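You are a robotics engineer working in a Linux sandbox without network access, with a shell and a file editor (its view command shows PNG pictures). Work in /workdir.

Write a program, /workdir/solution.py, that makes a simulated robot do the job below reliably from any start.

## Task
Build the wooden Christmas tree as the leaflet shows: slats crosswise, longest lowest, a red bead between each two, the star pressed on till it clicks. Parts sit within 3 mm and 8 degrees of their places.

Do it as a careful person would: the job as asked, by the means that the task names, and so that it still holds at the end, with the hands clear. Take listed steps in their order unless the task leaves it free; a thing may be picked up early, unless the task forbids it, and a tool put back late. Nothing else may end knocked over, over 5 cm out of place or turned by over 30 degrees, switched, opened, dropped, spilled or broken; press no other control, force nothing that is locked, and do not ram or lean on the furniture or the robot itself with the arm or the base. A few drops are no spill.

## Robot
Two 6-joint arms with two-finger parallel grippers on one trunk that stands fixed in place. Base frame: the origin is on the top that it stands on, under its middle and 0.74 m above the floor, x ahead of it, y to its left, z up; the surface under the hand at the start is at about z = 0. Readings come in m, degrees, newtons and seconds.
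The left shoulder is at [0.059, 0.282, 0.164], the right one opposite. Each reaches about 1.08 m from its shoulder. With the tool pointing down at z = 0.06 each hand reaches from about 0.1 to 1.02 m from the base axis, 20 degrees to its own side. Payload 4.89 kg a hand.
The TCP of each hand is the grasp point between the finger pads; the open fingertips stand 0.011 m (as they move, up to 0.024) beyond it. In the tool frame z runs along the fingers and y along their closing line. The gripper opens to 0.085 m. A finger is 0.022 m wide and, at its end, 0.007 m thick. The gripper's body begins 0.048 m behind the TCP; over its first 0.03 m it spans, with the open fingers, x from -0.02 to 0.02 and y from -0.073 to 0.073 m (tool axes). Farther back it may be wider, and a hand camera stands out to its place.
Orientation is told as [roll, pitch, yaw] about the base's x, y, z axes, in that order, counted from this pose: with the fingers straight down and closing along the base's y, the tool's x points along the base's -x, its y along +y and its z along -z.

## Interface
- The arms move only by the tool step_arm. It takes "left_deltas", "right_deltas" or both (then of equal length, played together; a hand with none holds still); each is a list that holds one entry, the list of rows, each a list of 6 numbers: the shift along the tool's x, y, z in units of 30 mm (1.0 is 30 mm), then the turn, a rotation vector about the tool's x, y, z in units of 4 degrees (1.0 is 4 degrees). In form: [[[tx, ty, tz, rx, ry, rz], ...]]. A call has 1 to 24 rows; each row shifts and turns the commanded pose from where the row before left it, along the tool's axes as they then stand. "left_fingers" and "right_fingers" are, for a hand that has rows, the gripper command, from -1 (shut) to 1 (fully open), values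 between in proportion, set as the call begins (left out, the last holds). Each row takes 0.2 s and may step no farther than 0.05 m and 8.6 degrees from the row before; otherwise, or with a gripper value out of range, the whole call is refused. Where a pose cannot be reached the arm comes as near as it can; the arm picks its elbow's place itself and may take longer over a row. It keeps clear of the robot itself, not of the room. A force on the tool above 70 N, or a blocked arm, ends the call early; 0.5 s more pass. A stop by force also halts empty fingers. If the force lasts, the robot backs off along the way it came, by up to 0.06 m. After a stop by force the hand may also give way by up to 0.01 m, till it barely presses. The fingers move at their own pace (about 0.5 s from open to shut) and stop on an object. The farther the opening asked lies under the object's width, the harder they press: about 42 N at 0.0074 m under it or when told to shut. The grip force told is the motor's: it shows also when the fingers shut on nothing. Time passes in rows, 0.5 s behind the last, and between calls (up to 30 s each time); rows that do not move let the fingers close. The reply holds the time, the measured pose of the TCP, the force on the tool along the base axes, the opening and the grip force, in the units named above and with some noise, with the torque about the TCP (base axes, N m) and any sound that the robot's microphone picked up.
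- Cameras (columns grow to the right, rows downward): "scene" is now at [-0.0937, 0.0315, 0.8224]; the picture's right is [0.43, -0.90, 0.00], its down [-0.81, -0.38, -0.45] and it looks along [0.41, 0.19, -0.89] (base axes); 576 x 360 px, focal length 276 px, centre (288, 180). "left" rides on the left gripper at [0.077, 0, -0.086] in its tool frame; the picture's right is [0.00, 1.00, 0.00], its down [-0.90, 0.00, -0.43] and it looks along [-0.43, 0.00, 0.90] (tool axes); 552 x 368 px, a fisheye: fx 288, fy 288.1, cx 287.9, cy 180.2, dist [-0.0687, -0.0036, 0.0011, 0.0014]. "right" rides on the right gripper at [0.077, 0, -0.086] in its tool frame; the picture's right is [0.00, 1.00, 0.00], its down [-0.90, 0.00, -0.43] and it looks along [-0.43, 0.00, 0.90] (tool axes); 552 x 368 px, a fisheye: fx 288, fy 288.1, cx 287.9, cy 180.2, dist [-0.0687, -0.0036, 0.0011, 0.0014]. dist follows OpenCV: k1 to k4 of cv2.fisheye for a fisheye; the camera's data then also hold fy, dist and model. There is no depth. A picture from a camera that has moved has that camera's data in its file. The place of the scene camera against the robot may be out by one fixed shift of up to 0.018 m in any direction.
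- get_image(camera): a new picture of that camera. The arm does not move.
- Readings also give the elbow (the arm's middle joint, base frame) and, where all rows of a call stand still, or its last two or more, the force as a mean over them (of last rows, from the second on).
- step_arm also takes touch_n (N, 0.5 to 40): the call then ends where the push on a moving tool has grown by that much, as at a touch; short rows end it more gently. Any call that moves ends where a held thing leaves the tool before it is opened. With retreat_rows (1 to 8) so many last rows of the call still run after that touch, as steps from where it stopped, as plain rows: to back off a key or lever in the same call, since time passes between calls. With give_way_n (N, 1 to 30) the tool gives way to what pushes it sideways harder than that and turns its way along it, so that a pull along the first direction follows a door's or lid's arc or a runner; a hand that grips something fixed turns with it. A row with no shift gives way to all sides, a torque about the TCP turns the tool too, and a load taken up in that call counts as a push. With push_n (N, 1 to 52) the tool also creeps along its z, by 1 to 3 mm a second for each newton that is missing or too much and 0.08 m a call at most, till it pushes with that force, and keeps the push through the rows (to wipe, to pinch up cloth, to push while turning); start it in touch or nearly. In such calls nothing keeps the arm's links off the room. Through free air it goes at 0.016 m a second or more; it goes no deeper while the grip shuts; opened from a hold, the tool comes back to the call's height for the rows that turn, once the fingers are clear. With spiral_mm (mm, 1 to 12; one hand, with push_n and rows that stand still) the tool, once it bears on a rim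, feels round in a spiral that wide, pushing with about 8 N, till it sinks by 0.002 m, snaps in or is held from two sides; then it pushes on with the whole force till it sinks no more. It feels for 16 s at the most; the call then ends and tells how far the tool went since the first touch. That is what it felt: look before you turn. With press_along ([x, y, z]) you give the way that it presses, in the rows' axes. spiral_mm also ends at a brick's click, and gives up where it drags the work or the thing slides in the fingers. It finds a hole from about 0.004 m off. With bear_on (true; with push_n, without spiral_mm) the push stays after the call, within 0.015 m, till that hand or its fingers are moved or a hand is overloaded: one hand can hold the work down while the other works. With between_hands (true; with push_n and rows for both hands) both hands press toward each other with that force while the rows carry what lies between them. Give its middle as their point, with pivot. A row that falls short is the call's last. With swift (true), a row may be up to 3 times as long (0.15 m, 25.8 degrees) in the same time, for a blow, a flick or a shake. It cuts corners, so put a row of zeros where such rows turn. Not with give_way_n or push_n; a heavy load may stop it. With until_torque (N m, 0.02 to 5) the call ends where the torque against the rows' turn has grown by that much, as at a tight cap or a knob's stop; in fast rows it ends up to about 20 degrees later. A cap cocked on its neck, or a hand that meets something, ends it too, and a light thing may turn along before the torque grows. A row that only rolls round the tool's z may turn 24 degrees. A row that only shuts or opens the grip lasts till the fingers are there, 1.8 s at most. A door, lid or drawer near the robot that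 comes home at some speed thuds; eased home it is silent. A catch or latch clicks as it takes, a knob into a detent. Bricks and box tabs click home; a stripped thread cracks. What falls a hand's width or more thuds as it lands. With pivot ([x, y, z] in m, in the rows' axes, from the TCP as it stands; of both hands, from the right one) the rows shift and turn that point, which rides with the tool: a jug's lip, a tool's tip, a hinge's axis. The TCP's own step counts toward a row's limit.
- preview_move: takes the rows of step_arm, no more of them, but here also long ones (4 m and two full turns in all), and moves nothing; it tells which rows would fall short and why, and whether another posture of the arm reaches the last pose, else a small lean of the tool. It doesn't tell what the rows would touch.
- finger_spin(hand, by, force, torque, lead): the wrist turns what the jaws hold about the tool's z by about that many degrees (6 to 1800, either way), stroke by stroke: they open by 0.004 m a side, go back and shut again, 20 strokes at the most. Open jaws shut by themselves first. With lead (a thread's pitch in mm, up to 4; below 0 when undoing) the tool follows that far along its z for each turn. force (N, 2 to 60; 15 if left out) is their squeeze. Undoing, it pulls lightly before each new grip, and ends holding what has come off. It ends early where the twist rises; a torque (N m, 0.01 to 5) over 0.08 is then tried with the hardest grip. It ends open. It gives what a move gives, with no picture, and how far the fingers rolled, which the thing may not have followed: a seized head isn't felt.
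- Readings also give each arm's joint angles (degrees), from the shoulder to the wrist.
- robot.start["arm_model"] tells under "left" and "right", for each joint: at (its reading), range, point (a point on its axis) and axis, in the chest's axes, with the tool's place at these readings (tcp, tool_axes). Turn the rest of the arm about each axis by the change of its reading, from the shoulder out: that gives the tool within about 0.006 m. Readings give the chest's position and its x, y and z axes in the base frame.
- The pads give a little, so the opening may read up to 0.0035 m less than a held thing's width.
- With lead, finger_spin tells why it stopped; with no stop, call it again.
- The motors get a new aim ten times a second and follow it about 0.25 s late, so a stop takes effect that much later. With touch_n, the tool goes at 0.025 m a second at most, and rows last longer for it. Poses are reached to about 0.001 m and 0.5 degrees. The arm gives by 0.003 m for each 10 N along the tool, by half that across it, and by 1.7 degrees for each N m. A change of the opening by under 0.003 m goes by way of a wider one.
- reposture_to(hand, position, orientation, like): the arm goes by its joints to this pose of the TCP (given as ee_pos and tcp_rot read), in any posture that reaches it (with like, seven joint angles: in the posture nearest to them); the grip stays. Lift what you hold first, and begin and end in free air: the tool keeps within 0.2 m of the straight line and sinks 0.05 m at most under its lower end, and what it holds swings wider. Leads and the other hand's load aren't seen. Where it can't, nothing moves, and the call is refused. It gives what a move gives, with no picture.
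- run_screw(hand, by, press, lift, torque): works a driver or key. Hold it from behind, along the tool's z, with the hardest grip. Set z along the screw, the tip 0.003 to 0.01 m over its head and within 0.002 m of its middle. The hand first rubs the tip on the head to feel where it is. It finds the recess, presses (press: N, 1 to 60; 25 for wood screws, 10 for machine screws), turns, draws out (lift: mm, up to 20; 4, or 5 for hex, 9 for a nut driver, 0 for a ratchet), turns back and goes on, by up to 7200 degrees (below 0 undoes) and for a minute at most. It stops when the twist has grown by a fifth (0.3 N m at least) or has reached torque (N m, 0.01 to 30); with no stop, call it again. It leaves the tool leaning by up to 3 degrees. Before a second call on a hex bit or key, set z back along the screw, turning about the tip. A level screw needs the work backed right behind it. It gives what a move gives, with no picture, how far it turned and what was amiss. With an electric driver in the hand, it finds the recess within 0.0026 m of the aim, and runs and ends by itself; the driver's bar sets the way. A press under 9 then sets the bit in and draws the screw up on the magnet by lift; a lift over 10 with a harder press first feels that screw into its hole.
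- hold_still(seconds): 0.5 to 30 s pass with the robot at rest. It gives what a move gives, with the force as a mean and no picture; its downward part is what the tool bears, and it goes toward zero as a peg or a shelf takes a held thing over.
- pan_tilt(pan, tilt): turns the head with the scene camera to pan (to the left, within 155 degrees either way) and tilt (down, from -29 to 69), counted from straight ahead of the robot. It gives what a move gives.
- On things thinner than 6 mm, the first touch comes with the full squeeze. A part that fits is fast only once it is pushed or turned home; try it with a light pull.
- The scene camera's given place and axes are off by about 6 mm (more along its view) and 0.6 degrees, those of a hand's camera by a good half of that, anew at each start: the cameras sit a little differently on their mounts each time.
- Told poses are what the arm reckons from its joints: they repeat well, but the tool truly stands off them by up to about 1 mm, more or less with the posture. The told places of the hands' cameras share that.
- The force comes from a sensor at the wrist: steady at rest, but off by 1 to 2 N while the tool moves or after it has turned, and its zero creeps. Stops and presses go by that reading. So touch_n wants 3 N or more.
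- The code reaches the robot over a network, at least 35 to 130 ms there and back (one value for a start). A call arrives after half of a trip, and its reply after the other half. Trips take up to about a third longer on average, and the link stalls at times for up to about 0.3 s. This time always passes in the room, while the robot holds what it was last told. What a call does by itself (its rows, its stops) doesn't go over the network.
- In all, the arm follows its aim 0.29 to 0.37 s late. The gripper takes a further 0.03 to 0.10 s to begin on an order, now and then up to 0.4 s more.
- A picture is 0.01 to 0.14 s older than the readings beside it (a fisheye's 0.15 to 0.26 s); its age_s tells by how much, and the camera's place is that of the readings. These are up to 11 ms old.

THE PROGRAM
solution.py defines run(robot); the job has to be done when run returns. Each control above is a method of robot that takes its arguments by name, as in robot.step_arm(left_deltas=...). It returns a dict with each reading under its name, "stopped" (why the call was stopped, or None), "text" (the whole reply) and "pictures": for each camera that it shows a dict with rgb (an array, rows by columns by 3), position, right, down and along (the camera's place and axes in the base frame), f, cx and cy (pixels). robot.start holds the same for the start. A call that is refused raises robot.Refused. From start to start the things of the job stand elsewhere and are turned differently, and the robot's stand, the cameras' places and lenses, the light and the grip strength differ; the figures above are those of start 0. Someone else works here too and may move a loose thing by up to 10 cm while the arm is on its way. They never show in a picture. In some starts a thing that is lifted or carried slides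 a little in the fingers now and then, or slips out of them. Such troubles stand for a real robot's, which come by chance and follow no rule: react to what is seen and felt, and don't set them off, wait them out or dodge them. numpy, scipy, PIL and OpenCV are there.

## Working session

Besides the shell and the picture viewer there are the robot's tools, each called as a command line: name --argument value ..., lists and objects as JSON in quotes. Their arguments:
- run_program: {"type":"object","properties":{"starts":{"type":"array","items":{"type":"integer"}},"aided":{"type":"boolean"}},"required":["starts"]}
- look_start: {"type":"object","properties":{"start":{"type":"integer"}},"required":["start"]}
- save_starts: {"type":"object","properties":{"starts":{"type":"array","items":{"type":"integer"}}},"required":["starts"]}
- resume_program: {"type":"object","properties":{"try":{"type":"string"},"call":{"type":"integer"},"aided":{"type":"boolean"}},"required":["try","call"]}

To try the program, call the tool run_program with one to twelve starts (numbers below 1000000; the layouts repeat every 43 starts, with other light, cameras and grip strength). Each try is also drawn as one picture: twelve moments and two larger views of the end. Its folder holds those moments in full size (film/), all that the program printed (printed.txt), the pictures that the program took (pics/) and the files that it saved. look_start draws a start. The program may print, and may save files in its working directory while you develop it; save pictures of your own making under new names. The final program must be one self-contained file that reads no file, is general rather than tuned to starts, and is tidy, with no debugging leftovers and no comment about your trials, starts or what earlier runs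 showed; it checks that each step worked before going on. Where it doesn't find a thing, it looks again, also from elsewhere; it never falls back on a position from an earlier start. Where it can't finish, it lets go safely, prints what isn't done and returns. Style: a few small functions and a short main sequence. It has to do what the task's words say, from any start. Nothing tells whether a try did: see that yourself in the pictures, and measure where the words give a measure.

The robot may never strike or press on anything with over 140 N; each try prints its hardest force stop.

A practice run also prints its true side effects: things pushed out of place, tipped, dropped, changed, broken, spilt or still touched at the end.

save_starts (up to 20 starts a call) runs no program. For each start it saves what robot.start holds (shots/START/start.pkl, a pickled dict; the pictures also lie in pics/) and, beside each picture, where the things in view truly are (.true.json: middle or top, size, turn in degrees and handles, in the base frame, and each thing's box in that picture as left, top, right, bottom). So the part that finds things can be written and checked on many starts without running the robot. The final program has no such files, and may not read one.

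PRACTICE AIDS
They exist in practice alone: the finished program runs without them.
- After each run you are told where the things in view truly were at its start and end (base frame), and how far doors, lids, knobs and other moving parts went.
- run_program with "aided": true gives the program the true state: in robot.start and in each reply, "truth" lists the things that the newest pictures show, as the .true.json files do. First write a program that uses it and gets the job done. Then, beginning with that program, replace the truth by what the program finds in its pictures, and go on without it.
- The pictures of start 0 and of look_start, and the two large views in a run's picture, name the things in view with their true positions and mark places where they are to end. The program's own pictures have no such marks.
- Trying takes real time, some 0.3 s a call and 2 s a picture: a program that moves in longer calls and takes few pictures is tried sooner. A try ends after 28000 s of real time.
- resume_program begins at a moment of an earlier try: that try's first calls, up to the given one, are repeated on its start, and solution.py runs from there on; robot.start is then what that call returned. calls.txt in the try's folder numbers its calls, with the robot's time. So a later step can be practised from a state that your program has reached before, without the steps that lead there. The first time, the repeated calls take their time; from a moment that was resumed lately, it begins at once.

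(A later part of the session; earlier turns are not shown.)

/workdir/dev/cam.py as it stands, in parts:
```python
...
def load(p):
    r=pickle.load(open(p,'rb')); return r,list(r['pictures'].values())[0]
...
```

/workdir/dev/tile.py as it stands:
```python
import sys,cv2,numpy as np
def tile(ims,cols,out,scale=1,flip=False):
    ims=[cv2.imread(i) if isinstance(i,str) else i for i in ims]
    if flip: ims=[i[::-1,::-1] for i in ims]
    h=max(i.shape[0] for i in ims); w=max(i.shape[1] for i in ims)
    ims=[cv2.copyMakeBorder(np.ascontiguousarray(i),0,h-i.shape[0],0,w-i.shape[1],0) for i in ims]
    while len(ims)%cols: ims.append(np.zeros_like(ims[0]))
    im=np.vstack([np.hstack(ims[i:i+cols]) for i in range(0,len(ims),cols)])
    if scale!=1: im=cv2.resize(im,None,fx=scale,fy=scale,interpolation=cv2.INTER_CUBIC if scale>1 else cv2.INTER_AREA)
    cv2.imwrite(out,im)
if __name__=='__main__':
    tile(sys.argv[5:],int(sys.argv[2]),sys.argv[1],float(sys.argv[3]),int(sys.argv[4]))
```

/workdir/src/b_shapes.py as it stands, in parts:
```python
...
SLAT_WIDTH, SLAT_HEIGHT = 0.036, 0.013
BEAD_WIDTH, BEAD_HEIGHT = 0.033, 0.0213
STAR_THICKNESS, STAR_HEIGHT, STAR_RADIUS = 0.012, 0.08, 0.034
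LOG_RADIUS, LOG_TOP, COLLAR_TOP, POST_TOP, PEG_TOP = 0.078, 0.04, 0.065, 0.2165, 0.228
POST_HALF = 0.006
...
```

run_program --starts '[1]' --aided true

```text
start 1: the program crashed; ended at 479 s after 253 calls; force stops 0; side effects: none; picture: runs/006_start1/film.png
truly, at the start (base frame, m): log tree stand middle [0.342, 0.15, 0.114], turned 67.0 degrees; longest green slat middle [0.424, 0.402, 0.007], turned -91.0 degrees; red spacer bead middle [0.225, -0.002, 0.011], turned -154.0 degrees; long green slat middle [0.288, 0.421, 0.007], turned -90.0 degrees; red spacer bead middle [0.247, -0.084, 0.011], turned 177.0 degrees; middle green slat middle [0.357, 0.379, 0.007], turned -92.0 degrees; red spacer bead middle [0.49, 0.033, 0.011], turned -102.0 degrees; short green slat middle [0.482, -0.091, 0.007], turned 33.0 degrees; red spacer bead middle [0.322, -0.077, 0.011], turned -62.0 degrees; shortest green slat middle [0.457, -0.243, 0.007], turned -106.0 degrees; gold star middle [0.367, -0.219, 0.04], turned -70.0 degrees; slat tree leaflet middle [0.598, 0.479, 0.133], turned -85.0 degrees
truly, at the end (base frame, m): log tree stand middle [0.343, 0.15, 0.114], turned 67.0 degrees; longest green slat middle [0.343, 0.15, 0.073], turned 157.0 degrees; red spacer bead middle [0.344, 0.149, 0.17], turned -160.0 degrees; long green slat middle [0.343, 0.15, 0.106], turned -113.0 degrees; red spacer bead middle [0.265, -0.035, 0.011], turned -178.0 degrees; middle green slat middle [0.343, 0.15, 0.119], turned -23.0 degrees; short green slat middle [0.343, 0.15, 0.153], turned 67.0 degrees; shortest green slat middle [0.419, -0.068, 0.007], turned 172.0 degrees; gold star middle [0.367, -0.219, 0.04], turned -70.0 degrees
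 0.036, 0.013], 'yaw': -106.0, 'tilt': 0, 'foot_top_z': [0.0, 0.013]}
    471.6 l n=3 {'left_fingers': -1.0} pos [0.4603, -0.2333, 0.0278] rot [0.0, -19.9, -105.7] F [0.0, -0.5, 0.7] M [0.07, -0.01, -0.02] gap 0.0359 gf 23.9  {"left joints allow a turn about the tool's z of": [110.0, -230.0]}
{'name': 'shortest green slat', 'centre': [0.457, -0.244, 0.007], 'size': [0.095, 0.036, 0.013], 'yaw': -106.0, 'tilt': 0, 'foot_top_z': [0.0, 0.013]}
    473.9 l n=8 {} pos [0.4706, -0.1969, 0.1313] rot [-0.1, -19.9, -105.7] F [0.2, -0.8, -0.5] M [0.08, 0.03, -0.02] gap 0.0359 gf 23.1  {"left joints allow a turn about the tool's z of": [110.0, -240.0]}
    478.6 l n=24 {} pos [0.4273, -0.016, 0.3206] rot [-0.3, -20.4, -63.0] F [-0.6, -1.3, 0.2] M [0.11, -0.08, 0.08] gap 0.0 gf 19.2 stopped in row 21 (left hand): the held thing left the tool; the commanded pose is now the measured one {"left joints allow a turn about the tool's z of": [140.0, -200.0], 'heard': 'thud'}
Traceback (most recent call last):
  File "solution.py", line 867, in run
    over=hovering(down,step); travel(arm,over,H.laden(hold))
                              ~~~~~~^^^^^^^^^^^^^^^^^^^^^^^^
  File "solution.py", line 838, in travel
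    if not arm.move(way,opening): raise Trouble('stopped '+arm.told)
                                  ^^^^^^^^^^^^^^^^^^^^^^^^^^^^^^^^^^
<run_path>.Trouble: stopped time: 478.6
left_ee_pos: [0.4273, -0.016, 0.3206]
left_tcp_rot: [-0.3, -20.4, -63.0]
left_ft_force: [-0.6, -1.3, 0.2]
left_moment: [0.11, -0.08, 0.08]
left_finger_gap: 0.0
left_finger_force: 19.2
left_joint angles: [31.6, -1.4, 0.0, 101.9, 117.9, 79.2, -29.9]
left_elbow: [0.047, 0.42, 0.589]
right_ee_pos: [0.4707, -0.2856, 0.7724]
right_tcp_rot: [-0.4, -60.0, 0.6]
right_ft_force: [0.1, -1.1, -1.8]
right_moment: [0.13, -0.31, 0.14]
right_finger_gap: 0.044
right_finger_force: 0.1
right_joint angles: [-0.1, -21.2, 0.0, 72.2, 111.0, 89.8, -0.3]
right_elbow: [-0.0939, -0.413, 0.5601]
left joints allow a turn about the tool's z of: [140.0, -200.0]
chest position: [-0.0001, 0.0001, 0.1642]
chest axes: [[1.0, 0.0002, 0.0], [-0.0002, 1.0, 0.0], [0.0, 0.0, 1.0]]
head pan, tilt: [14.2, 59.3]
heard: thud
stopped in row 21 (left hand): the held thing left the tool; the commanded pose is now the measured one
```

```bash
cd /workdir && sed -e 's/ {"[a-z]* joints allow[^]]*\]}//; s/"[a-z]* joints allow[^]]*\],//' runs/006_start1/printed.txt | cut -c1-260 | sed -n 12,100p
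```

```text
     33.1 l n=5 {} pos [0.4196, 0.2502, 0.4002] rot [-0.2, -0.1, 15.1] F [-0.5, -1.0, -0.3] M [0.13, -0.07, 0.02] gap 0.0851 gf 0.0 
STEP 0 longest slat left  [ -4.21   0.37   0.07  93.21 -30.     0.  ] [22.    0.   21.09]
     38.1 l n=21 {'left_fingers': 0.11} pos [0.4227, 0.3249, 0.1226] rot [-0.1, -30.3, 88.9] F [-0.1, -0.7, -0.4] M [-0.08, -0.04, 0.11] gap 0.0474 gf 0.0 
{'name': 'longest green slat', 'centre': [0.424, 0.402, 0.007], 'size': [0.24, 0.036, 0.013], 'yaw': -91.0, 'tilt': 0, 'foot_top_z': [0.0, 0.013]}
     40.3 l n=7 {} pos [0.4235, 0.3716, 0.0435] rot [0.1, -30.2, 88.8] F [0.0, -1.5, -0.8] M [0.06, -0.05, 0.12] gap 0.0474 gf 0.0 
     41.9 l n=5 {'touch_n': 6} pos [0.4236, 0.3802, 0.0272] rot [0.1, -30.3, 88.8] F [-0.8, 0.3, 0.8] M [-0.09, -0.1, -0.06] gap 0.0474 gf 0.1 
{'name': 'longest green slat', 'centre': [0.424, 0.402, 0.007], 'size': [0.24, 0.036, 0.013], 'yaw': -91.0, 'tilt': 0, 'foot_top_z': [0.0, 0.013]}
     43.8 l n=3 {'left_fingers': -1.0} pos [0.4236, 0.3802, 0.0273] rot [0.1, -30.3, 88.8] F [-0.7, 0.1, 0.6] M [-0.04, -0.08, -0.04] gap 0.0359 gf 23.5 
{'name': 'longest green slat', 'centre': [0.424, 0.402, 0.007], 'size': [0.24, 0.036, 0.013], 'yaw': -91.0, 'tilt': 0, 'foot_top_z': [0.0, 0.013]}
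     46.1 l n=8 {} pos [0.4231, 0.3252, 0.1231] rot [0.0, -30.2, 88.8] F [-0.6, 0.4, -0.6] M [-0.05, -0.05, -0.04] gap 0.0359 gf 23.8 
     51.6 l n=24 {} pos [0.3217, 0.1577, 0.3196] rot [-0.1, -30.0, -23.0] F [-0.1, 0.9, 0.8] M [0.13, 0.14, -0.11] gap 0.0359 gf 24.1 
     52.6 l n=2 {} pos [0.3221, 0.158, 0.2774] rot [-0.1, -30.0, -23.0] F [-0.4, 0.9, 1.4] M [0.13, 0.15, -0.09] gap 0.0359 gf 23.4 
     54.1 l n=4 {} pos [0.3039, 0.1166, 0.2773] rot [-0.1, -30.0, -23.0] F [-0.4, 1.2, 0.4] M [0.08, 0.08, -0.11] gap 0.0359 gf 23.9 
     56.2 l n=7 {} pos [0.3394, 0.1998, 0.2771] rot [-0.1, -30.0, -23.0] F [-0.8, -0.3, 0.3] M [0.26, -0.01, -0.01] gap 0.0359 gf 24.0 
     57.5 l n=3 {} pos [0.3222, 0.1579, 0.2772] rot [0.0, -30.0, -23.0] F [-0.3, 1.3, 0.4] M [0.08, 0.11, -0.13] gap 0.0359 gf 23.7 
[('log tree stand', [0.342, 0.15, 0.114], 67.0, 0), ('longest green slat', [0.342, 0.149, 0.256], 157.0, 0)] expected [342.45 149.3  256.11]
     58.6 l n=2 {} pos [0.3222, 0.159, 0.2588] rot [-0.1, -30.0, -22.9] F [-0.2, 0.2, 0.4] M [0.2, 0.1, -0.04] gap 0.0359 gf 23.6 
     59.6 l n=2 {} pos [0.3225, 0.1581, 0.2586] rot [-0.1, -30.0, -23.0] F [-0.6, 0.7, 0.8] M [0.15, 0.09, -0.06] gap 0.0359 gf 23.9 
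     60.7 l n=2 {} pos [0.3212, 0.1586, 0.2586] rot [-0.1, -30.0, -23.0] F [-0.1, 0.6, 0.6] M [0.15, 0.13, -0.07] gap 0.0359 gf 23.9 
     65.2 l n=19 {'touch_n': 4} pos [0.3218, 0.1583, 0.2383] rot [-0.1, -29.9, -22.9] F [-0.7, 0.5, -0.4] M [0.02, 0.07, -0.01] gap 0.0359 gf 23.6 stopped in row 19 (left hand): the force on the tool changed by as much as was asked; the commanded pose now lies
ENTRY FAILED
     78.0 l n=2 {'push_n': 10, 'spiral_mm': 4, 'press_along': [0.4984877397538302, 0.0015130194862223306, 0.8668954285766834]} pos [0.3218, 0.1587, 0.1586] rot [-0.1, -30.0, -23.0] F [-0.4, 0.2, 0.1] M [-0.02, 0.01, 0.0] gap 0.0359 gf 23.8 
time: 78.0
left_ee_pos: [0.3218, 0.1587, 0.1586]
left_tcp_rot: [-0.1, -30.0, -23.0]
left_ft_force: [-0.4, 0.2, 0.1]
left_mean force: [-0.49, 0.32, 0.31]
left_moment: [-0.02, 0.01, 0.0]
left_finger_gap: 0.0359
left_finger_force: 23.8
left_joint angles: [24.0, -24.8, 0.0, 151.0, 156.2, 90.5, 0.9]
left_elbow: [-0.1049, 0.4861, 0.55]
right_ee_pos: [0.4701, -0.2862, 0.773]
right_tcp_rot: [-0.1, -60.0, 0.2]
right_ft_force: [-1.4, -1.1, -0.9]
right_mean force: [-1.2, -1.32, -0.94]
right_moment: [0.06, -0.2, 0.14]
right_finger_gap: 0.0851
right_finger_force: 0.1
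right_joint angles: [-0.2, -21.2, 0.0, 72.1, 110.8, 89.7, -0.2]
right_elbow: [-0.0938, -0.4119, 0.56]
left joints allow a turn about the tool's z of: [170.0, -170.0]
chest position: [-0.0, -0.0, 0.1642]
chest axes: [[1.0, 0.0, 0.0], [0.0, 1.0, 0.0], [0.0, 0.0, 1.0]]
head pan, tilt: [14.2, 59.3]
     81.2 l n=13 {'touch_n': 10} pos [0.3233, 0.158, 0.098] rot [-0.1, -29.9, -22.9] F [-1.2, 1.2, -1.1] M [-0.01, 0.08, -0.01] gap 0.0359 gf 23.8 
     83.0 l n=12 {'touch_n': 4} pos [0.3231, 0.1578, 0.0937] rot [-0.1, -30.0, -23.0] F [-0.2, -0.4, 0.3] M [0.06, 0.0, 0.01] gap 0.0359 gf 23.2 stopped in row 6 (left hand): the force on the tool changed by as much as was asked; the commanded pose now lies on
seat error [ 1.33 -0.84  1.11]
     84.4 l n=3 {'left_fingers': 0.11} pos [0.3231, 0.1578, 0.0937] rot [-0.1, -30.0, -23.0] F [-0.2, -0.6, 0.1] M [0.1, -0.03, 0.04] gap 0.0474 gf 0.1 
[('log tree stand', [0.343, 0.149, 0.114], 67.0, 0), ('longest green slat', [0.343, 0.149, 0.073], 157.0, 0)]
     87.7 l n=13 {} pos [0.3232, 0.1585, 0.278] rot [-0.1, -30.0, -23.0] F [-0.7, 0.3, -0.5] M [-0.03, -0.12, 0.0] gap 0.0477 gf 0.2 
STEP 1 bead right  [ 35.64   0.45   0.05  -5.64 -40.    -0.  ] [ 7.36 -8.17 16.45]
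     92.9 l n=20 {} pos [0.4693, 0.2858, 0.7742] rot [0.3, -59.7, -0.2] F [-0.7, -1.0, -0.5] M [-0.01, -0.15, 0.17] gap 0.0474 gf 0.1 
     98.5 r n=24 {'right_fingers': 0.04} pos [0.4467, -0.0664, 0.2422] rot [-0.1, -43.8, 24.2] F [-1.4, -0.9, -0.3] M [0.07, -0.08, 0.03] gap 0.044 gf 0.1 
    100.3 r n=6 {'right_fingers': 0.04} pos [0.4178, -0.0082, 0.1116] rot [-0.3, -40.1, 30.3] F [-1.4, -1.2, -0.3] M [0.1, -0.09, 0.02] gap 0.044 gf 0.1 
{'name': 'red spacer bead', 'centre': [0.49, 0.033, 0.011], 'size': [0.033, 0.033, 0.021], 'yaw': -102.0, 'tilt': 0, 'foot_top_z': [0.0, 0.021]}
    102.4 r n=7 {} pos [0.469, 0.0218, 0.0411] rot [-0.2, -40.1, 30.2] F [-1.6, -1.3, -0.2] M [0.1, -0.09, 0.04] gap 0.044 gf 0.1 
    104.1 r n=5 {'touch_n': 6} pos [0.4785, 0.0274, 0.027] rot [-0.2, -40.1, 30.3] F [0.0, 0.3, 0.3] M [-0.02, 0.05, -0.01] gap 0.044 gf 0.0 
{'name': 'red spacer bead', 'centre': [0.49, 0.033, 0.011], 'size': [0.033, 0.033, 0.021], 'yaw': -102.0, 'tilt': 0, 'foot_top_z': [0.0, 0.021]}
    105.6 r n=3 {'right_fingers': -1.0} pos [0.4785, 0.0274, 0.0266] rot [-0.2, -39.9, 30.2] F [0.3, 0.1, 0.1] M [-0.01, 0.06, -0.01] gap 0.0329 gf 23.5 
{'name': 'red spacer bead', 'centre': [0.49, 0.033, 0.011], 'size': [0.033, 0.033, 0.021], 'yaw': -102.0, 'tilt': 0, 'foot_top_z': [0.0, 0.021]}
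    107.9 r n=8 {} pos [0.4182, -0.0085, 0.1111] rot [-0.2, -39.9, 30.2] F [0.4, 0.4, -0.2] M [-0.01, 0.02, -0.02] gap 0.0329 gf 23.0 
    113.4 r n=24 {} pos [0.3489, 0.134, 0.3196] rot [-0.1, -39.9, 7.1] F [0.4, 0.0, -0.4] M [0.08, -0.03, -0.02] gap 0.0329 gf 23.7 
    115.0 r n=5 {} pos [0.3302, 0.1495, 0.2769] rot [-0.1, -39.9, 4.3] F [0.8, 0.0, -0.7] M [0.04, -0.04, 0.01] gap 0.0307 gf 24.1 
    116.5 r n=4 {} pos [0.3331, 0.1043, 0.2769] rot [0.0, -39.9, 4.2] F [1.0, 0.4, -0.1] M [-0.01, 0.07, -0.04] gap 0.0307 gf 23.8 
    118.6 r n=7 {} pos [0.3262, 0.1949, 0.2767] rot [-0.1, -39.9, 4.3] F [0.9, 0.2, -0.8] M [0.02, 0.01, 0.0] gap 0.0307 gf 24.2 
    119.9 r n=3 {} pos [0.3301, 0.15, 0.2764] rot [-0.1, -39.9, 4.3] F [0.9, 0.2, -0.7] M [0.0, 0.01, -0.01] gap 0.0307 gf 23.6 
[('log tree stand', [0.343, 0.149, 0.114], 67.0, 0), ('red spacer bead', [0.225, -0.002, 0.011], -154.0, 0), ('red spacer bead', [0.247, -0.084, 0.011], 177.0, 0), ('red spacer bead', [0.339, 0.15, 0.261], -107.0, 4), ('red spacer bead', [0.322, -0.077, 0.011]
    121.0 r n=2 {} pos [0.33, 0.1493, 0.258] rot [-0.1, -39.9, 4.3] F [0.6, 0.7, -0.5] M [-0.03, -0.03, -0.05] gap 0.0307 gf 23.9 
    122.0 r n=2 {} pos [0.331, 0.1494, 0.2577] rot [-0.1, -39.9, 4.3] F [0.5, 0.5, -0.2] M [0.0, -0.01, -0.04] gap 0.0307 gf 23.5 
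    126.4 r n=19 {'touch_n': 4} pos [0.3311, 0.1496, 0.2383] rot [0.0, -40.2, 4.1] F [1.3, -0.4, 0.6] M [0.02, 0.06, 0.03] gap 0.0307 gf 23.5 stopped in row 19 (right hand): the force on the tool changed by as much as was asked; the commanded pose now lies on 
ENTRY FAILED
    135.1 r n=2 {'push_n': 10, 'spiral_mm': 4, 'press_along': [0.6454576877239506, -3.469446951953614e-18, 0.763796028634642]} pos [0.3342, 0.149, 0.1586] rot [-0.2, -39.1, 3.6] F [-0.1, -0.3, -0.2] M [0.02, -0.01, 0.02] gap 0.0303 gf 24.4  { 'the right tool w
time: 135.1
left_ee_pos: [0.4692, 0.2856, 0.7741]
left_tcp_rot: [0.3, -59.9, -0.3]
left_ft_force: [-0.9, -0.6, -0.4]
left_mean force: [-0.73, -0.74, -0.25]
left_moment: [-0.02, -0.14, 0.14]
left_finger_gap: 0.0474
left_finger_force: 0.1
left_joint angles: [0.2, -21.1, 0.0, 71.7, 110.5, 90.3, 0.0]
left_elbow: [-0.093, 0.4139, 0.5611]
right_ee_pos: [0.3342, 0.149, 0.1586]
right_tcp_rot: [-0.2, -39.1, 3.6]
right_ft_force: [-0.1, -0.3, -0.2]
right_mean force: [1.16, -0.23, 1.23]
right_moment: [0.02, -0.01, 0.02]
right_finger_gap: 0.0303
```

View /workdir/runs/006_start1/film.png

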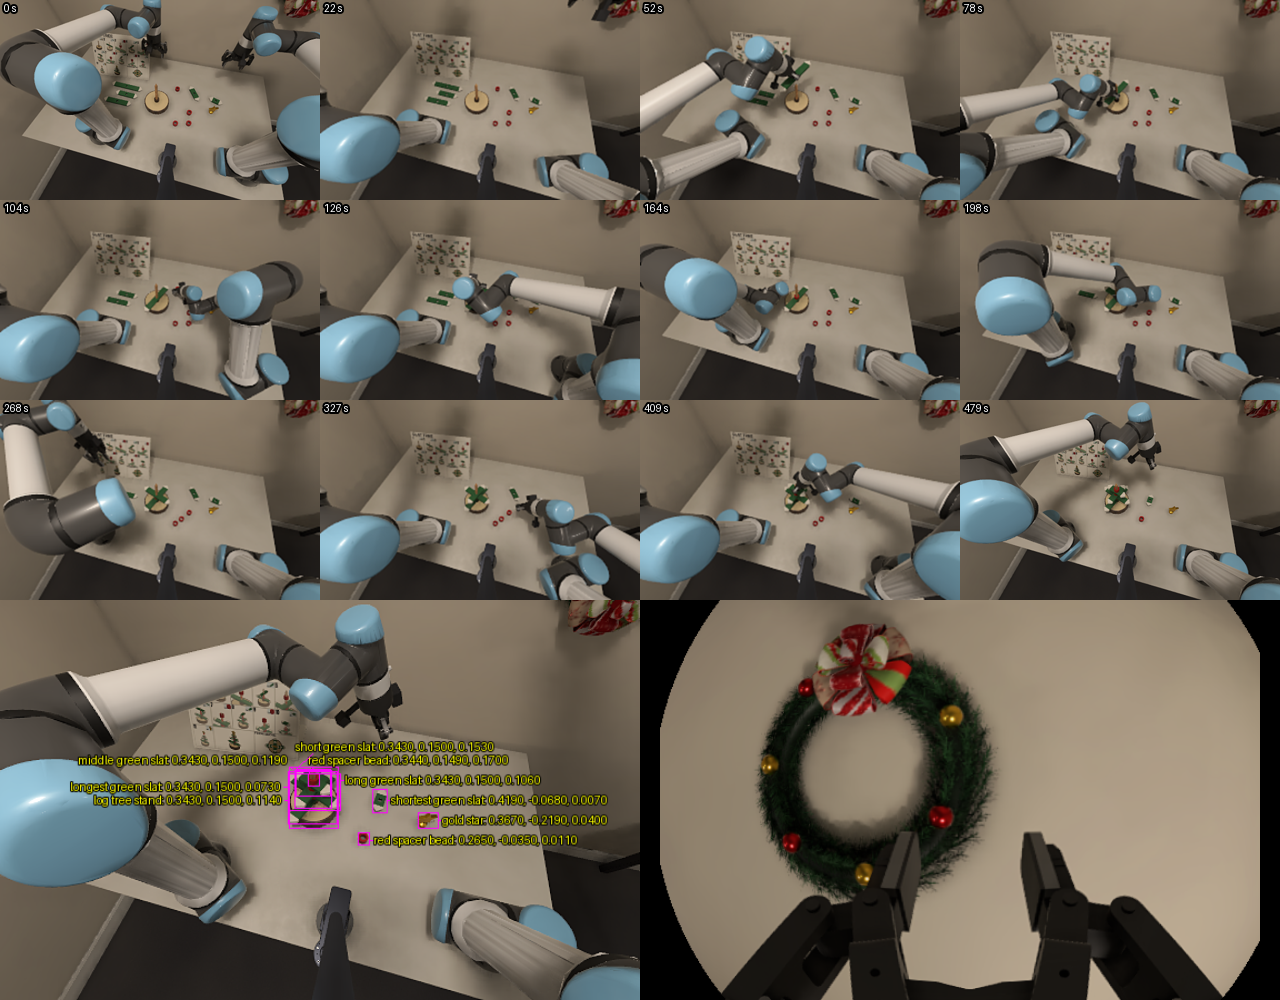

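```bash
cd /workdir && cat > dev/short.sh <<'E'
#!/bin/bash
sed -e 's/ {"[a-z]* joints allow[^]]*\]}//; s/"[a-z]* joints allow[^]]*\],//; s/the force on the tool changed by as much as was asked; the commanded pose/TOUCH/; s/stopped in row//; s/([a-z]* hand)://; s/red spacer //g; s/ green slat//g; s/log tree //; s/, [0-9.]* *'"'"'size.*\(.yaw.: [-0-9.]*, .tilt.: [0-9]*\).*/ \1/' "$@" | grep -v '^\(left\|right\|chest\|head\|time\)'
E
chmod +x dev/short.sh; dev/short.sh runs/006_start1/printed.txt | grep -n 'TOUCH\|STEP\|seat err\|ENTRY\|MOVED\|spiral\|heard\|^\[\|left the' | cut -c1-420 | sed -e 's/M \[[^]]*\]//; s/rot \[[^]]*\]//' | sed -n 1,70p
```

```text
13:STEP 0 longest slat left  [ -4.21   0.37   0.07  93.21 -30.     0.  ] [22.    0.   21.09]
27:[('stand', [0.342, 0.15, 0.114], 67.0, 0), ('longest', [0.342, 0.149, 0.256], 157.0, 0)] expected [342.45 149.3  256.11]
31:     65.2 l n=19 {'touch_n': 4} pos [0.3218, 0.1583, 0.2383]  F [-0.7, 0.5, -0.4]  gap 0.0359 gf 23.6  19  TOUCH now lies on the row's line, as far along as the tool got
32:ENTRY FAILED
33:     78.0 l n=2 {'push_n': 10, 'spiral_mm': 4, 'press_along': [0.4984877397538302, 0.0015130194862223306, 0.8668954285766834]} pos [0.3218, 0.1587, 0.1586]  F [-0.4, 0.2, 0.1]  gap 0.0359 gf 23.8 
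35:     83.0 l n=12 {'touch_n': 4} pos [0.3231, 0.1578, 0.0937]  F [-0.2, -0.4, 0.3]  gap 0.0359 gf 23.2  6  TOUCH now lies on the row's line, as far along as the tool got
36:seat error [ 1.33 -0.84  1.11]
38:[('stand', [0.343, 0.149, 0.114], 67.0, 0), ('longest', [0.343, 0.149, 0.073], 157.0, 0)]
40:STEP 1 bead right  [ 35.64   0.45   0.05  -5.64 -40.    -0.  ] [ 7.36 -8.17 16.45]
56:[('stand', [0.343, 0.149, 0.114], 67.0, 0), ('bead', [0.225, -0.002, 0.011], -154.0, 0), ('bead', [0.247, -0.084, 0.011], 177.0, 0), ('bead', [0.339, 0.15, 0.261], -107.0, 4), ('bead', [0.322, -0.077, 0.011], -62.0, 0)] expected [341.04 150.79 259.94]
59:    126.4 r n=19 {'touch_n': 4} pos [0.3311, 0.1496, 0.2383]  F [1.3, -0.4, 0.6]  gap 0.0307 gf 23.5  19  TOUCH now lies on the row's line, as far along as the tool got
60:ENTRY FAILED
61:    135.1 r n=2 {'push_n': 10, 'spiral_mm': 4, 'press_along': [0.6454576877239506, -3.469446951953614e-18, 0.763796028634642]} pos [0.3342, 0.149, 0.1586]  F [-0.1, -0.3, -0.2]  gap 0.0303 gf 24.4  { 'the right tool went since the first touch': [0.0024, -0.0004, -0.0779]}
64:    139.8 r n=12 {'touch_n': 4} pos [0.3343, 0.1492, 0.1059]  F [-0.3, 0.2, 0.4]  gap 0.0303 gf 23.7  8  TOUCH now lies on the row's line, as far along as the tool got
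65:seat error [ 3.02 -0.19  0.63]
67:[('stand', [0.343, 0.149, 0.114], 67.0, 0), ('bead', [0.225, -0.002, 0.011], -154.0, 0), ('bead', [0.247, -0.084, 0.011], 177.0, 0), ('bead', [0.343, 0.149, 0.09], -108.0, 0), ('bead', [0.322, -0.077, 0.011], -62.0, 0)]
69:STEP 2 long slat left  [-11.49   0.26   0.03 101.49 -46.     0.  ] [10.    0.   19.53]
86:[('stand', [0.343, 0.149, 0.114], 67.0, 0), ('long', [0.339, 0.15, 0.256], -113.0, 0)] expected [340.2  151.14 258.29]
90:    187.6 l n=18 {'touch_n': 4} pos [0.3375, 0.1414, 0.243]  F [1.6, -0.9, -0.5]  gap 0.0359 gf 23.7  15  TOUCH now lies on the row's line, as far along as the tool got
91:ENTRY FAILED
92:    196.3 l n=2 {'push_n': 10, 'spiral_mm': 4, 'press_along': [0.7205511116803304, -0.0012102138798556483, 0.6934007721647016]} pos [0.3397, 0.1414, 0.1634]  F [0.6, -0.4, -0.4]  gap 0.0359 gf 23.4  { 'the left tool went since the first touch': [0.0024, 0.0006, -0.0784]}
95:    199.9 l n=13 {'touch_n': 4} pos [0.3399, 0.1409, 0.1284]  F [-0.1, 0.3, 0.9]  gap 0.0359 gf 23.9  5  TOUCH now lies on the row's line, as far along as the tool got
96:seat error [1.45 0.7  3.29]
98:[('stand', [0.343, 0.149, 0.114], 67.0, 0), ('long', [0.343, 0.149, 0.107], -113.0, 0)]
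100:STEP 3 bead left  [-52.95   0.35   0.05  -7.05 -40.     0.  ] [ 5.99 -9.23 16.45]
114:[('stand', [0.343, 0.149, 0.114], 67.0, 0), ('bead', [0.225, -0.002, 0.011], -154.0, 0), ('bead', [0.265, -0.035, 0.011], -178.0, 0), ('bead', [0.343, 0.149, 0.09], -108.0, 0), ('bead', [0.322, -0.077, 0.011], -62.0, 0)] expected [341.43 151.16 260.05]
118:    234.4 l n=20 {'touch_n': 4} pos [0.3339, 0.1433, 0.2509]  F [-0.8, -0.7, 0.6]  gap 0.0 gf 18.1  9  TOUCH now lies on the row's line, as far along as the tool got
119:ENTRY FAILED
120:    251.7 l n=2 {'push_n': 10, 'spiral_mm': 4, 'press_along': [0.6427876096865395, 0.0040109809974309685, 0.7660339423712917]} pos [0.3266, 0.1407, 0.244]  F [-1.1, -5.9, 8.1]  gap 0.0 gf 18.6  { 'the left tool went since the first touch': [-0.0069, -0.0016, -0.0063]}
122:    252.8 l n=20 {'touch_n': 10} pos [0.3268, 0.1404, 0.2441]  F [-1.7, -4.6, 4.5]  gap 0.0 gf 18.0  3  TOUCH now lies on the row's line, as far along as the tool got
123:    254.1 l n=12 {'touch_n': 4} pos [0.3258, 0.1412, 0.2442]  F [-0.3, -0.6, 1.1]  gap 0.0 gf 18.6  4  TOUCH now lies on the row's line, as far along as the tool got
124:seat error [ -7.7   -1.59 104.9 ]
126:[('stand', [0.343, 0.15, 0.114], 67.0, 0), ('bead', [0.225, -0.002, 0.011], -154.0, 0), ('bead', [0.265, -0.035, 0.011], -178.0, 0), ('bead', [0.344, 0.15, 0.09], -108.0, 0), ('bead', [0.322, -0.077, 0.011], -62.0, 0)]
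128:STEP 4 middle slat left  [  37.81    0.28    0.09 -129.81  -20.      0.  ] [-22.    -0.    21.06]
144:[('stand', [0.343, 0.15, 0.114], 67.0, 0), ('middle', [0.345, 0.15, 0.253], -23.0, 4)] expected [342.4  152.08 255.76]
147:    296.5 l n=19 {'touch_n': 4} pos [0.3218, 0.1592, 0.2424]  F [-0.3, -1.6, 0.4]  gap 0.0359 gf 22.9  16  TOUCH now lies on the row's line, as far along as the tool got
148:ENTRY FAILED
149:    309.2 l n=2 {'push_n': 10, 'spiral_mm': 4, 'press_along': [0.3387379202452914, -0.0, 0.9408807689542252]} pos [0.3215, 0.1599, 0.1815]  F [-3.7, -1.7, 2.2]  gap 0.0359 gf 22.7 
151:    313.2 l n=12 {'touch_n': 4} pos [0.3219, 0.1598, 0.1584]  F [-0.2, -0.2, -1.4]  gap 0.0359 gf 23.1  10  TOUCH now lies on the row's line, as far along as the tool got
152:seat error [ 0.07  1.29 -2.88]
154:[('stand', [0.344, 0.15, 0.114], 67.0, 0), ('middle', [0.345, 0.15, 0.119], -23.0, 0)]
156:STEP 5 bead right  [ 36.67   0.28   0.07  -6.67 -30.     0.  ] [  0.38 -10.99  17.23]
172:[('stand', [0.344, 0.15, 0.114], 67.0, 0), ('bead', [0.225, -0.002, 0.011], -154.0, 0), ('bead', [0.265, -0.035, 0.011], -178.0, 0), ('bead', [0.345, 0.15, 0.089], -108.0, 0), ('bead', [0.344, 0.149, 0.26], -97.0, 0)] expected [339.53 149.34 260.7 ]
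177:    362.0 r n=13 {'touch_n': 4} pos [0.3278, 0.1515, 0.17]  F [0.5, 0.4, 0.0]  gap 0.0329 gf 23.6  13  TOUCH now lies on the row's line, as far along as the tool got
178:seat error [-3.37  0.42 -4.55]
180:[('stand', [0.343, 0.15, 0.114], 67.0, 0), ('bead', [0.225, -0.002, 0.011], -154.0, 0), ('bead', [0.265, -0.035, 0.011], -178.0, 0), ('bead', [0.343, 0.15, 0.089], -108.0, 0), ('bead', [0.343, 0.15, 0.136], -98.0, 0)]
182:STEP 6 short slat right  [ 21.36   0.42   0.09  11.64 -20.     0.  ] [-10.     0.    21.06]
196:[('stand', [0.343, 0.15, 0.114], 67.0, 0), ('short', [0.342, 0.152, 0.256], 67.0, 0)] expected [340.74 150.19 257.34]
200:    398.4 r n=19 {'touch_n': 4} pos [0.3374, 0.1409, 0.2415]  F [0.6, -1.0, 0.2]  gap 0.0359 gf 23.8  18  TOUCH now lies on the row's line, as far along as the tool got
201:ENTRY FAILED
202:    404.1 r n=2 {'push_n': 10, 'spiral_mm': 4, 'press_along': [0.34202014332566877, 0.0016400721862830092, 0.9396911895525639]} pos [0.3377, 0.1391, 0.1758]  F [-0.6, -0.4, 1.5]  gap 0.0359 gf 23.9  2  it sank and bears again, or is held from two sides; the commanded pose is now the measured one { 'the right tool went since the first touch': [0.0002, -0.0015, -0.0652]}
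207:seat error [-0.04 -1.02 -7.66]
209:[('stand', [0.343, 0.15, 0.114], 67.0, 0), ('short', [0.344, 0.15, 0.153], 67.0, 0)]
211:STEP 7 bead right  [ 52.8    0.34   0.09  -7.8  -20.    -0.  ] [10.4   3.58 17.22]
224:[('stand', [0.343, 0.15, 0.114], 67.0, 0), ('bead', [0.343, 0.15, 0.261], -146.0, 0), ('bead', [0.265, -0.035, 0.011], -178.0, 0), ('bead', [0.343, 0.15, 0.089], -108.0, 0), ('bead', [0.343, 0.15, 0.136], -98.0, 0)] expected [341.94 150.97 260.2 ]
230:seat error [ 0.42  0.64 -6.47]
232:[('stand', [0.343, 0.15, 0.114], 67.0, 0), ('bead', [0.344, 0.149, 0.17], -160.0, 0), ('bead', [0.265, -0.035, 0.011], -178.0, 0), ('bead', [0.343, 0.15, 0.089], -108.0, 0), ('bead', [0.343, 0.15, 0.136], -98.0, 0)]
234:STEP 8 shortest slat left  [-42.79   0.7    0.09 -63.21 -20.     0.  ] [-10.     0.    21.06]
246:    478.6 l n=24 {} pos [0.4273, -0.016, 0.3206]  F [-0.6, -1.3, 0.2]  gap 0.0 gf 19.2  21  the held thing left the tool; the commanded pose is now the measured one { 'heard': 'thud'}
259:heard: thud
260: 21  the held thing left the tool; the commanded pose is now the measured one
```

```bash
cd /workdir && dev/short.sh runs/006_start1/printed.txt | sed -e 's/M \[[^]]*\]//' | sed -n '69,88p;100,113p;128,143p;211,223p;234,246p' | cut -c1-200; sed -i 's/BEAD_WIDTH, BEAD_HEIGHT = 0.033, 0.0213/BEAD_WIDTH, BEAD_HEIGHT = 0.033, 0.021/; s/0.078, 0.04, 0.065, 0.2165, 0.228/0.078, 0.04, 0.066, 0.216, 0.228/' src/b_shapes.py; ls runs/006_start1 | tr '\n' ' '
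```

```text
STEP 2 long slat left  [-11.49   0.26   0.03 101.49 -46.     0.  ] [10.    0.   19.53]
    150.2 r n=24 {} pos [0.4985, -0.12, 0.5457] rot [-0.1, -50.2, 2.0] F [-0.2, -0.4, 0.0]  gap 0.044 gf 0.2 
    154.8 r n=20 {} pos [0.4703, -0.285, 0.7736] rot [-0.3, -59.7, 0.5] F [-0.7, -0.6, -0.4]  gap 0.044 gf 0.1 
    160.2 l n=24 {'left_fingers': 0.11} pos [0.3308, 0.4219, 0.2472] rot [-0.1, -48.8, 74.7] F [-0.6, -1.4, 0.1]  gap 0.0474 gf 0.1 
    161.9 l n=5 {'left_fingers': 0.11} pos [0.2863, 0.4126, 0.1373] rot [-0.2, -46.4, 90.3] F [-0.5, -0.4, -0.1]  gap 0.0474 gf 0.0 
{'name': 'long', 'centre': [0.288, 0.421, 0.007] 'yaw': -90.0, 'tilt': 0
    164.0 l n=7 {} pos [0.2862, 0.4124, 0.0457] rot [-0.2, -46.4, 90.2] F [-0.7, -1.2, -0.1]  gap 0.0474 gf 0.0 
    165.6 l n=5 {'touch_n': 6} pos [0.286, 0.4124, 0.0282] rot [-0.2, -46.3, 90.2] F [-0.4, 0.4, -0.1]  gap 0.0474 gf 0.0 
{'name': 'long', 'centre': [0.288, 0.421, 0.007] 'yaw': -90.0, 'tilt': 0
    167.1 l n=3 {'left_fingers': -1.0} pos [0.286, 0.4124, 0.0283] rot [-0.2, -46.3, 90.2] F [-0.2, 0.1, -0.3]  gap 0.0359 gf 23.6 
{'name': 'long', 'centre': [0.286, 0.421, 0.007] 'yaw': -90.0, 'tilt': 0
    169.4 l n=8 {} pos [0.2859, 0.4121, 0.1392] rot [-0.2, -46.3, 90.2] F [-0.3, 0.4, -1.5]  gap 0.0359 gf 24.2 
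    174.9 l n=24 {} pos [0.3408, 0.1588, 0.3217] rot [0.0, -46.2, 68.1] F [0.1, 0.8, -0.8]  gap 0.0359 gf 24.0 
    176.4 l n=4 {} pos [0.3362, 0.1418, 0.2775] rot [0.0, -46.2, 67.2] F [-0.1, 0.6, -0.7]  gap 0.0359 gf 23.8 
    177.6 l n=3 {} pos [0.3779, 0.1244, 0.2776] rot [0.2, -46.1, 66.7] F [-0.7, 0.5, -1.1]  gap 0.0359 gf 24.1 
    179.5 l n=6 {} pos [0.2948, 0.1598, 0.2774] rot [0.2, -46.1, 66.6] F [0.0, 0.1, -0.7]  gap 0.0359 gf 23.4 
    180.8 l n=3 {} pos [0.3363, 0.1419, 0.2778] rot [0.2, -46.1, 66.7] F [-0.6, 1.0, -1.2]  gap 0.0359 gf 24.0 
[('stand', [0.343, 0.149, 0.114], 67.0, 0), ('long', [0.339, 0.15, 0.256], -113.0, 0)] expected [340.2  151.14 258.29]
    181.9 l n=2 {} pos [0.3363, 0.1416, 0.2585] rot [0.2, -46.1, 66.7] F [-0.1, 0.3, -0.1]  gap 0.0359 gf 23.3 
    183.0 l n=2 {} pos [0.3387, 0.1411, 0.2569] rot [0.2, -46.1, 66.7] F [-0.3, 0.4, -0.3]  gap 0.0359 gf 23.8 
STEP 3 bead left  [-52.95   0.35   0.05  -7.05 -40.     0.  ] [ 5.99 -9.23 16.45]
    210.0 l n=24 {'left_fingers': 0.04} pos [0.2052, -0.0123, 0.2155] rot [0.2, -40.0, -59.9] F [1.5, 0.6, 0.4]  gap 0.044 gf 0.1 
    211.2 l n=3 {'left_fingers': 0.04} pos [0.2051, -0.0122, 0.1111] rot [0.2, -40.0, -59.9] F [0.4, 0.1, 0.9]  gap 0.044 gf 0.1 
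{'name': 'bead', 'centre': [0.247, -0.084, 0.011] 'yaw': 177.0, 'tilt': 0
    213.3 l n=7 {} pos [0.2355, -0.0644, 0.0409] rot [0.2, -39.9, -59.9] F [1.0, 1.3, 0.8]  gap 0.044 gf 0.1 
    215.0 l n=5 {'touch_n': 6} pos [0.2412, -0.0738, 0.027] rot [0.2, -39.9, -59.9] F [-0.3, -0.3, 0.8]  gap 0.044 gf 0.0 
{'name': 'bead', 'centre': [0.265, -0.035, 0.011] 'yaw': -178.0, 'tilt': 0
    216.5 l n=3 {'left_fingers': -1.0} pos [0.2412, -0.0737, 0.027] rot [0.2, -40.0, -59.9] F [-0.2, -0.2, 0.5]  gap 0.0 gf 18.7 
{'name': 'bead', 'centre': [0.265, -0.035, 0.011] 'yaw': -178.0, 'tilt': 0
    218.8 l n=8 {} pos [0.205, -0.0125, 0.1109] rot [0.1, -40.2, -59.9] F [0.2, -0.7, -0.7]  gap 0.0 gf 18.4 
    224.1 l n=23 {} pos [0.3332, 0.1441, 0.2764] rot [-0.2, -40.1, 40.3] F [-0.4, -0.9, -0.3]  gap 0.0 gf 18.0 
    225.3 l n=3 {} pos [0.362, 0.1091, 0.2766] rot [-0.2, -40.0, 40.3] F [-0.4, -0.6, -0.7]  gap 0.0 gf 18.1 
    227.4 l n=7 {} pos [0.3038, 0.1785, 0.2761] rot [-0.4, -40.0, 40.3] F [-0.2, -1.5, -1.2]  gap 0.0 gf 18.4 
    228.9 l n=4 {} pos [0.333, 0.1441, 0.2765] rot [-0.2, -40.0, 40.3] F [-0.8, -0.2, -0.7]  gap 0.0 gf 18.1 
STEP 4 middle slat left  [  37.81    0.28    0.09 -129.81  -20.      0.  ] [-22.    -0.    21.06]
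    262.7 l n=24 {'left_fingers': 0.11} pos [0.5005, 0.206, 0.3162] rot [-0.5, -30.7, -20.5] F [0.5, -0.1, 0.3]  gap 0.0477 gf 0.1 
    268.1 l n=24 {'left_fingers': 0.11} pos [0.3592, 0.4404, 0.3207] rot [-0.3, -20.1, -91.8] F [1.1, 1.2, 0.3]  gap 0.0477 gf 0.1 
    270.1 l n=7 {'left_fingers': 0.11} pos [0.3579, 0.4405, 0.1313] rot [-0.5, -20.2, -91.7] F [0.6, 1.4, 0.7]  gap 0.0474 gf 0.0 
{'name': 'middle', 'centre': [0.357, 0.379, 0.007] 'yaw': -92.0, 'tilt': 0
    272.2 l n=7 {} pos [0.3569, 0.4089, 0.0452] rot [-0.5, -20.1, -91.7] F [0.5, 1.7, 0.9]  gap 0.0474 gf 0.1 
    273.9 l n=5 {'touch_n': 6} pos [0.3564, 0.4036, 0.0273] rot [-0.4, -20.1, -91.7] F [0.6, 0.2, 0.3]  gap 0.0474 gf 0.2 
{'name': 'middle', 'centre': [0.357, 0.379, 0.007] 'yaw': -92.0, 'tilt': 0
    275.4 l n=3 {'left_fingers': -1.0} pos [0.3565, 0.4037, 0.0275] rot [-0.4, -20.1, -91.7] F [0.2, 0.2, -0.4]  gap 0.0359 gf 24.1 
{'name': 'middle', 'centre': [0.356, 0.379, 0.007] 'yaw': -92.0, 'tilt': 0
    277.7 l n=8 {} pos [0.3578, 0.4406, 0.1312] rot [-0.3, -19.9, -91.7] F [0.0, -0.4, -0.8]  gap 0.0359 gf 24.0 
    283.2 l n=24 {} pos [0.3878, 0.2243, 0.3197] rot [-0.1, -20.1, -46.9] F [0.4, -0.5, -0.7]  gap 0.0359 gf 23.9 
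    286.2 l n=12 {} pos [0.3226, 0.1603, 0.2769] rot [0.1, -19.8, -23.0] F [0.6, -1.1, -0.4]  gap 0.0359 gf 24.0 
    287.5 l n=3 {} pos [0.305, 0.1191, 0.2764] rot [0.1, -19.8, -23.0] F [0.0, -0.3, -0.9]  gap 0.0359 gf 23.7 
    289.4 l n=6 {} pos [0.3402, 0.2017, 0.2767] rot [0.1, -19.8, -23.0] F [0.6, -0.6, -0.2]  gap 0.0359 gf 22.6 
    290.7 l n=3 {} pos [0.3222, 0.1606, 0.2769] rot [0.1, -19.8, -23.0] F [0.8, -0.2, -0.9]  gap 0.0359 gf 22.9 
STEP 7 bead right  [ 52.8    0.34   0.09  -7.8  -20.    -0.  ] [10.4   3.58 17.22]
    415.5 r n=12 {'right_fingers': 0.04} pos [0.191, -0.0356, 0.1304] rot [0.0, -20.3, 45.1] F [0.7, 0.5, 0.2]  gap 0.0444 gf 0.0 
{'name': 'bead', 'centre': [0.225, -0.002, 0.011] 'yaw': -154.0, 'tilt': 0
    417.6 r n=7 {} pos [0.2128, -0.0133, 0.0441] rot [-0.1, -20.2, 45.2] F [1.1, 0.1, 0.1]  gap 0.0444 gf 0.2 
    419.2 r n=5 {'touch_n': 6} pos [0.2175, -0.0094, 0.0263] rot [-0.1, -20.2, 45.2] F [0.0, 0.3, 0.2]  gap 0.0444 gf 0.0 
{'name': 'bead', 'centre': [0.225, -0.002, 0.011] 'yaw': -154.0, 'tilt': 0
    420.7 r n=3 {'right_fingers': -1.0} pos [0.2176, -0.0093, 0.0264] rot [-0.1, -20.2, 45.1] F [-0.1, 0.1, 0.0]  gap 0.0307 gf 23.9 
{'name': 'bead', 'centre': [0.226, -0.002, 0.011] 'yaw': -157.0, 'tilt': 0
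    423.1 r n=8 {} pos [0.1904, -0.036, 0.1308] rot [-0.1, -20.2, 45.2] F [0.1, 0.2, -0.2]  gap 0.0307 gf 23.8 
    427.5 r n=19 {} pos [0.336, 0.1415, 0.2778] rot [0.0, -20.1, 56.2] F [-0.3, 0.5, 0.2]  gap 0.0307 gf 23.8 
    428.9 r n=4 {} pos [0.3736, 0.1158, 0.2773] rot [0.0, -20.1, 56.2] F [-0.6, 0.5, 0.1]  gap 0.0303 gf 24.2 
    431.0 r n=7 {} pos [0.2987, 0.1669, 0.2774] rot [-0.1, -20.0, 56.2] F [-0.5, 0.3, 0.1]  gap 0.0303 gf 23.7 
    432.4 r n=3 {} pos [0.3358, 0.1418, 0.2774] rot [0.0, -20.1, 56.2] F [-0.2, 0.7, 0.1]  gap 0.0303 gf 24.0 
STEP 8 shortest slat left  [-42.79   0.7    0.09 -63.21 -20.     0.  ] [-10.     0.    21.06]
    452.8 r n=24 {} pos [0.4837, -0.1457, 0.5977] rot [-0.2, -46.8, 18.9] F [-0.2, -0.2, -0.9]  gap 0.044 gf 0.2 
    455.8 r n=12 {} pos [0.4708, -0.286, 0.7726] rot [-0.3, -59.9, 0.6] F [0.6, -0.9, -1.7]  gap 0.044 gf 0.0 
    461.3 l n=24 {'left_fingers': 0.11} pos [0.519, 0.0096, 0.4271] rot [0.2, -39.1, -55.1] F [-0.7, 0.7, 0.3]  gap 0.0466 gf 0.0 
    466.3 l n=22 {'left_fingers': 0.11} pos [0.4709, -0.1976, 0.1308] rot [-0.1, -19.9, -105.7] F [0.6, 0.2, 0.3]  gap 0.0466 gf 0.2 
{'name': 'shortest', 'centre': [0.457, -0.243, 0.007] 'yaw': -106.0, 'tilt': 0
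    468.4 l n=7 {} pos [0.4623, -0.2276, 0.045] rot [-0.1, -19.9, -105.7] F [0.3, 0.8, -0.1]  gap 0.0466 gf 0.0 
    470.1 l n=5 {'touch_n': 6} pos [0.4603, -0.2334, 0.0276] rot [-0.1, -19.9, -105.7] F [-0.2, -0.4, 0.5]  gap 0.0466 gf 0.1 
{'name': 'shortest', 'centre': [0.457, -0.243, 0.007] 'yaw': -106.0, 'tilt': 0
    471.6 l n=3 {'left_fingers': -1.0} pos [0.4603, -0.2333, 0.0278] rot [0.0, -19.9, -105.7] F [0.0, -0.5, 0.7]  gap 0.0359 gf 23.9 
{'name': 'shortest', 'centre': [0.457, -0.244, 0.007] 'yaw': -106.0, 'tilt': 0
    473.9 l n=8 {} pos [0.4706, -0.1969, 0.1313] rot [-0.1, -19.9, -105.7] F [0.2, -0.8, -0.5]  gap 0.0359 gf 23.1 
    478.6 l n=24 {} pos [0.4273, -0.016, 0.3206] rot [-0.3, -20.4, -63.0] F [-0.6, -1.3, 0.2]  gap 0.0 gf 19.2  21  the held thing left the tool; the commanded pose is now the measured one { 'heard': 
calls.txt film film.png pics printed.txt solution.py v001_survey.pkl v002_survey.pkl v003_survey.pkl v004_survey.pkl v005_survey.pkl v006_survey.pkl v007_0_ready.pkl v008_0_open.pkl v009_0_shut.pkl v010_0_over0.pkl v011_0_over1.pkl v012_0_over2.pkl v013_0_stuck.pkl v014_0_seated.pkl v015_0_after.pkl v016_1_ready.pkl v017_1_open.pkl v018_1_shut.pkl v019_1_over0.pkl v020_1_over1.pkl v021_1_over2.pkl v022_1_stuck.pkl v023_1_seated.pkl v024_1_after.pkl v025_2_ready.pkl v026_2_open.pkl v027_2_shut.pkl v028_2_over0.pkl v029_2_over1.pkl v030_2_over2.pkl v031_2_stuck.pkl v032_2_seated.pkl v033_2_after.pkl v034_3_ready.pkl v035_3_open.pkl v036_3_shut.pkl v037_3_over0.pkl v038_3_over1.pkl v039_3_over2.pkl v040_3_stuck.pkl v041_3_seated.pkl v042_3_after.pkl v043_4_ready.pkl v044_4_open.pkl v045_4_shut.pkl v046_4_over0.pkl v047_4_over1.pkl v048_4_over2.pkl v049_4_stuck.pkl v050_4_seated.pkl v051_4_after.pkl v052_5_ready.pkl v053_5_open.pkl v054_5_shut.pkl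 v055_5_over0.pkl v056_5_over1.pkl v057_5_over2.pkl v058_5_seated.pkl v059_5_after.pkl v060_6_ready.pkl v061_6_open.pkl v062_6_shut.pkl v063_6_over0.pkl v064_6_over1.pkl v065_6_over2.pkl v066_6_stuck.pkl v067_6_seated.pkl v068_6_after.pkl v069_7_ready.pkl v070_7_open.pkl v071_7_shut.pkl v072_7_over0.pkl v073_7_over1.pkl v074_7_over2.pkl v075_7_seated.pkl v076_7_after.pkl v077_8_ready.pkl v078_8_open.pkl v079_8_shut.pkl 
```

```bash
cd /workdir && cat > dev/show.py <<'E'
import sys,glob,pickle; sys.path.insert(0,'/workdir/dev')
from tile import tile
import cv2,numpy as np
run,cols,scale=sys.argv[1],int(sys.argv[2]),float(sys.argv[3]); ims=[]
for n in sys.argv[4:]:
    f=glob.glob(f'/workdir/runs/{int(run):03d}_*/v{int(n):03d}*.pkl')[0]; im=np.ascontiguousarray(pickle.load(open(f,'rb'))['picture']['rgb'][:,:,::-1])
    cv2.putText(im,f.split('/')[-1][:-4],(5,360),0,0.5,(0,255,255),1); ims.append(im)
tile(ims,cols,'/workdir/dev/a.png',scale)
E
python dev/show.py 6 3 1 1 2 3 4 5 6 7 8 9 10 11 12
```

```text
(no output)
```

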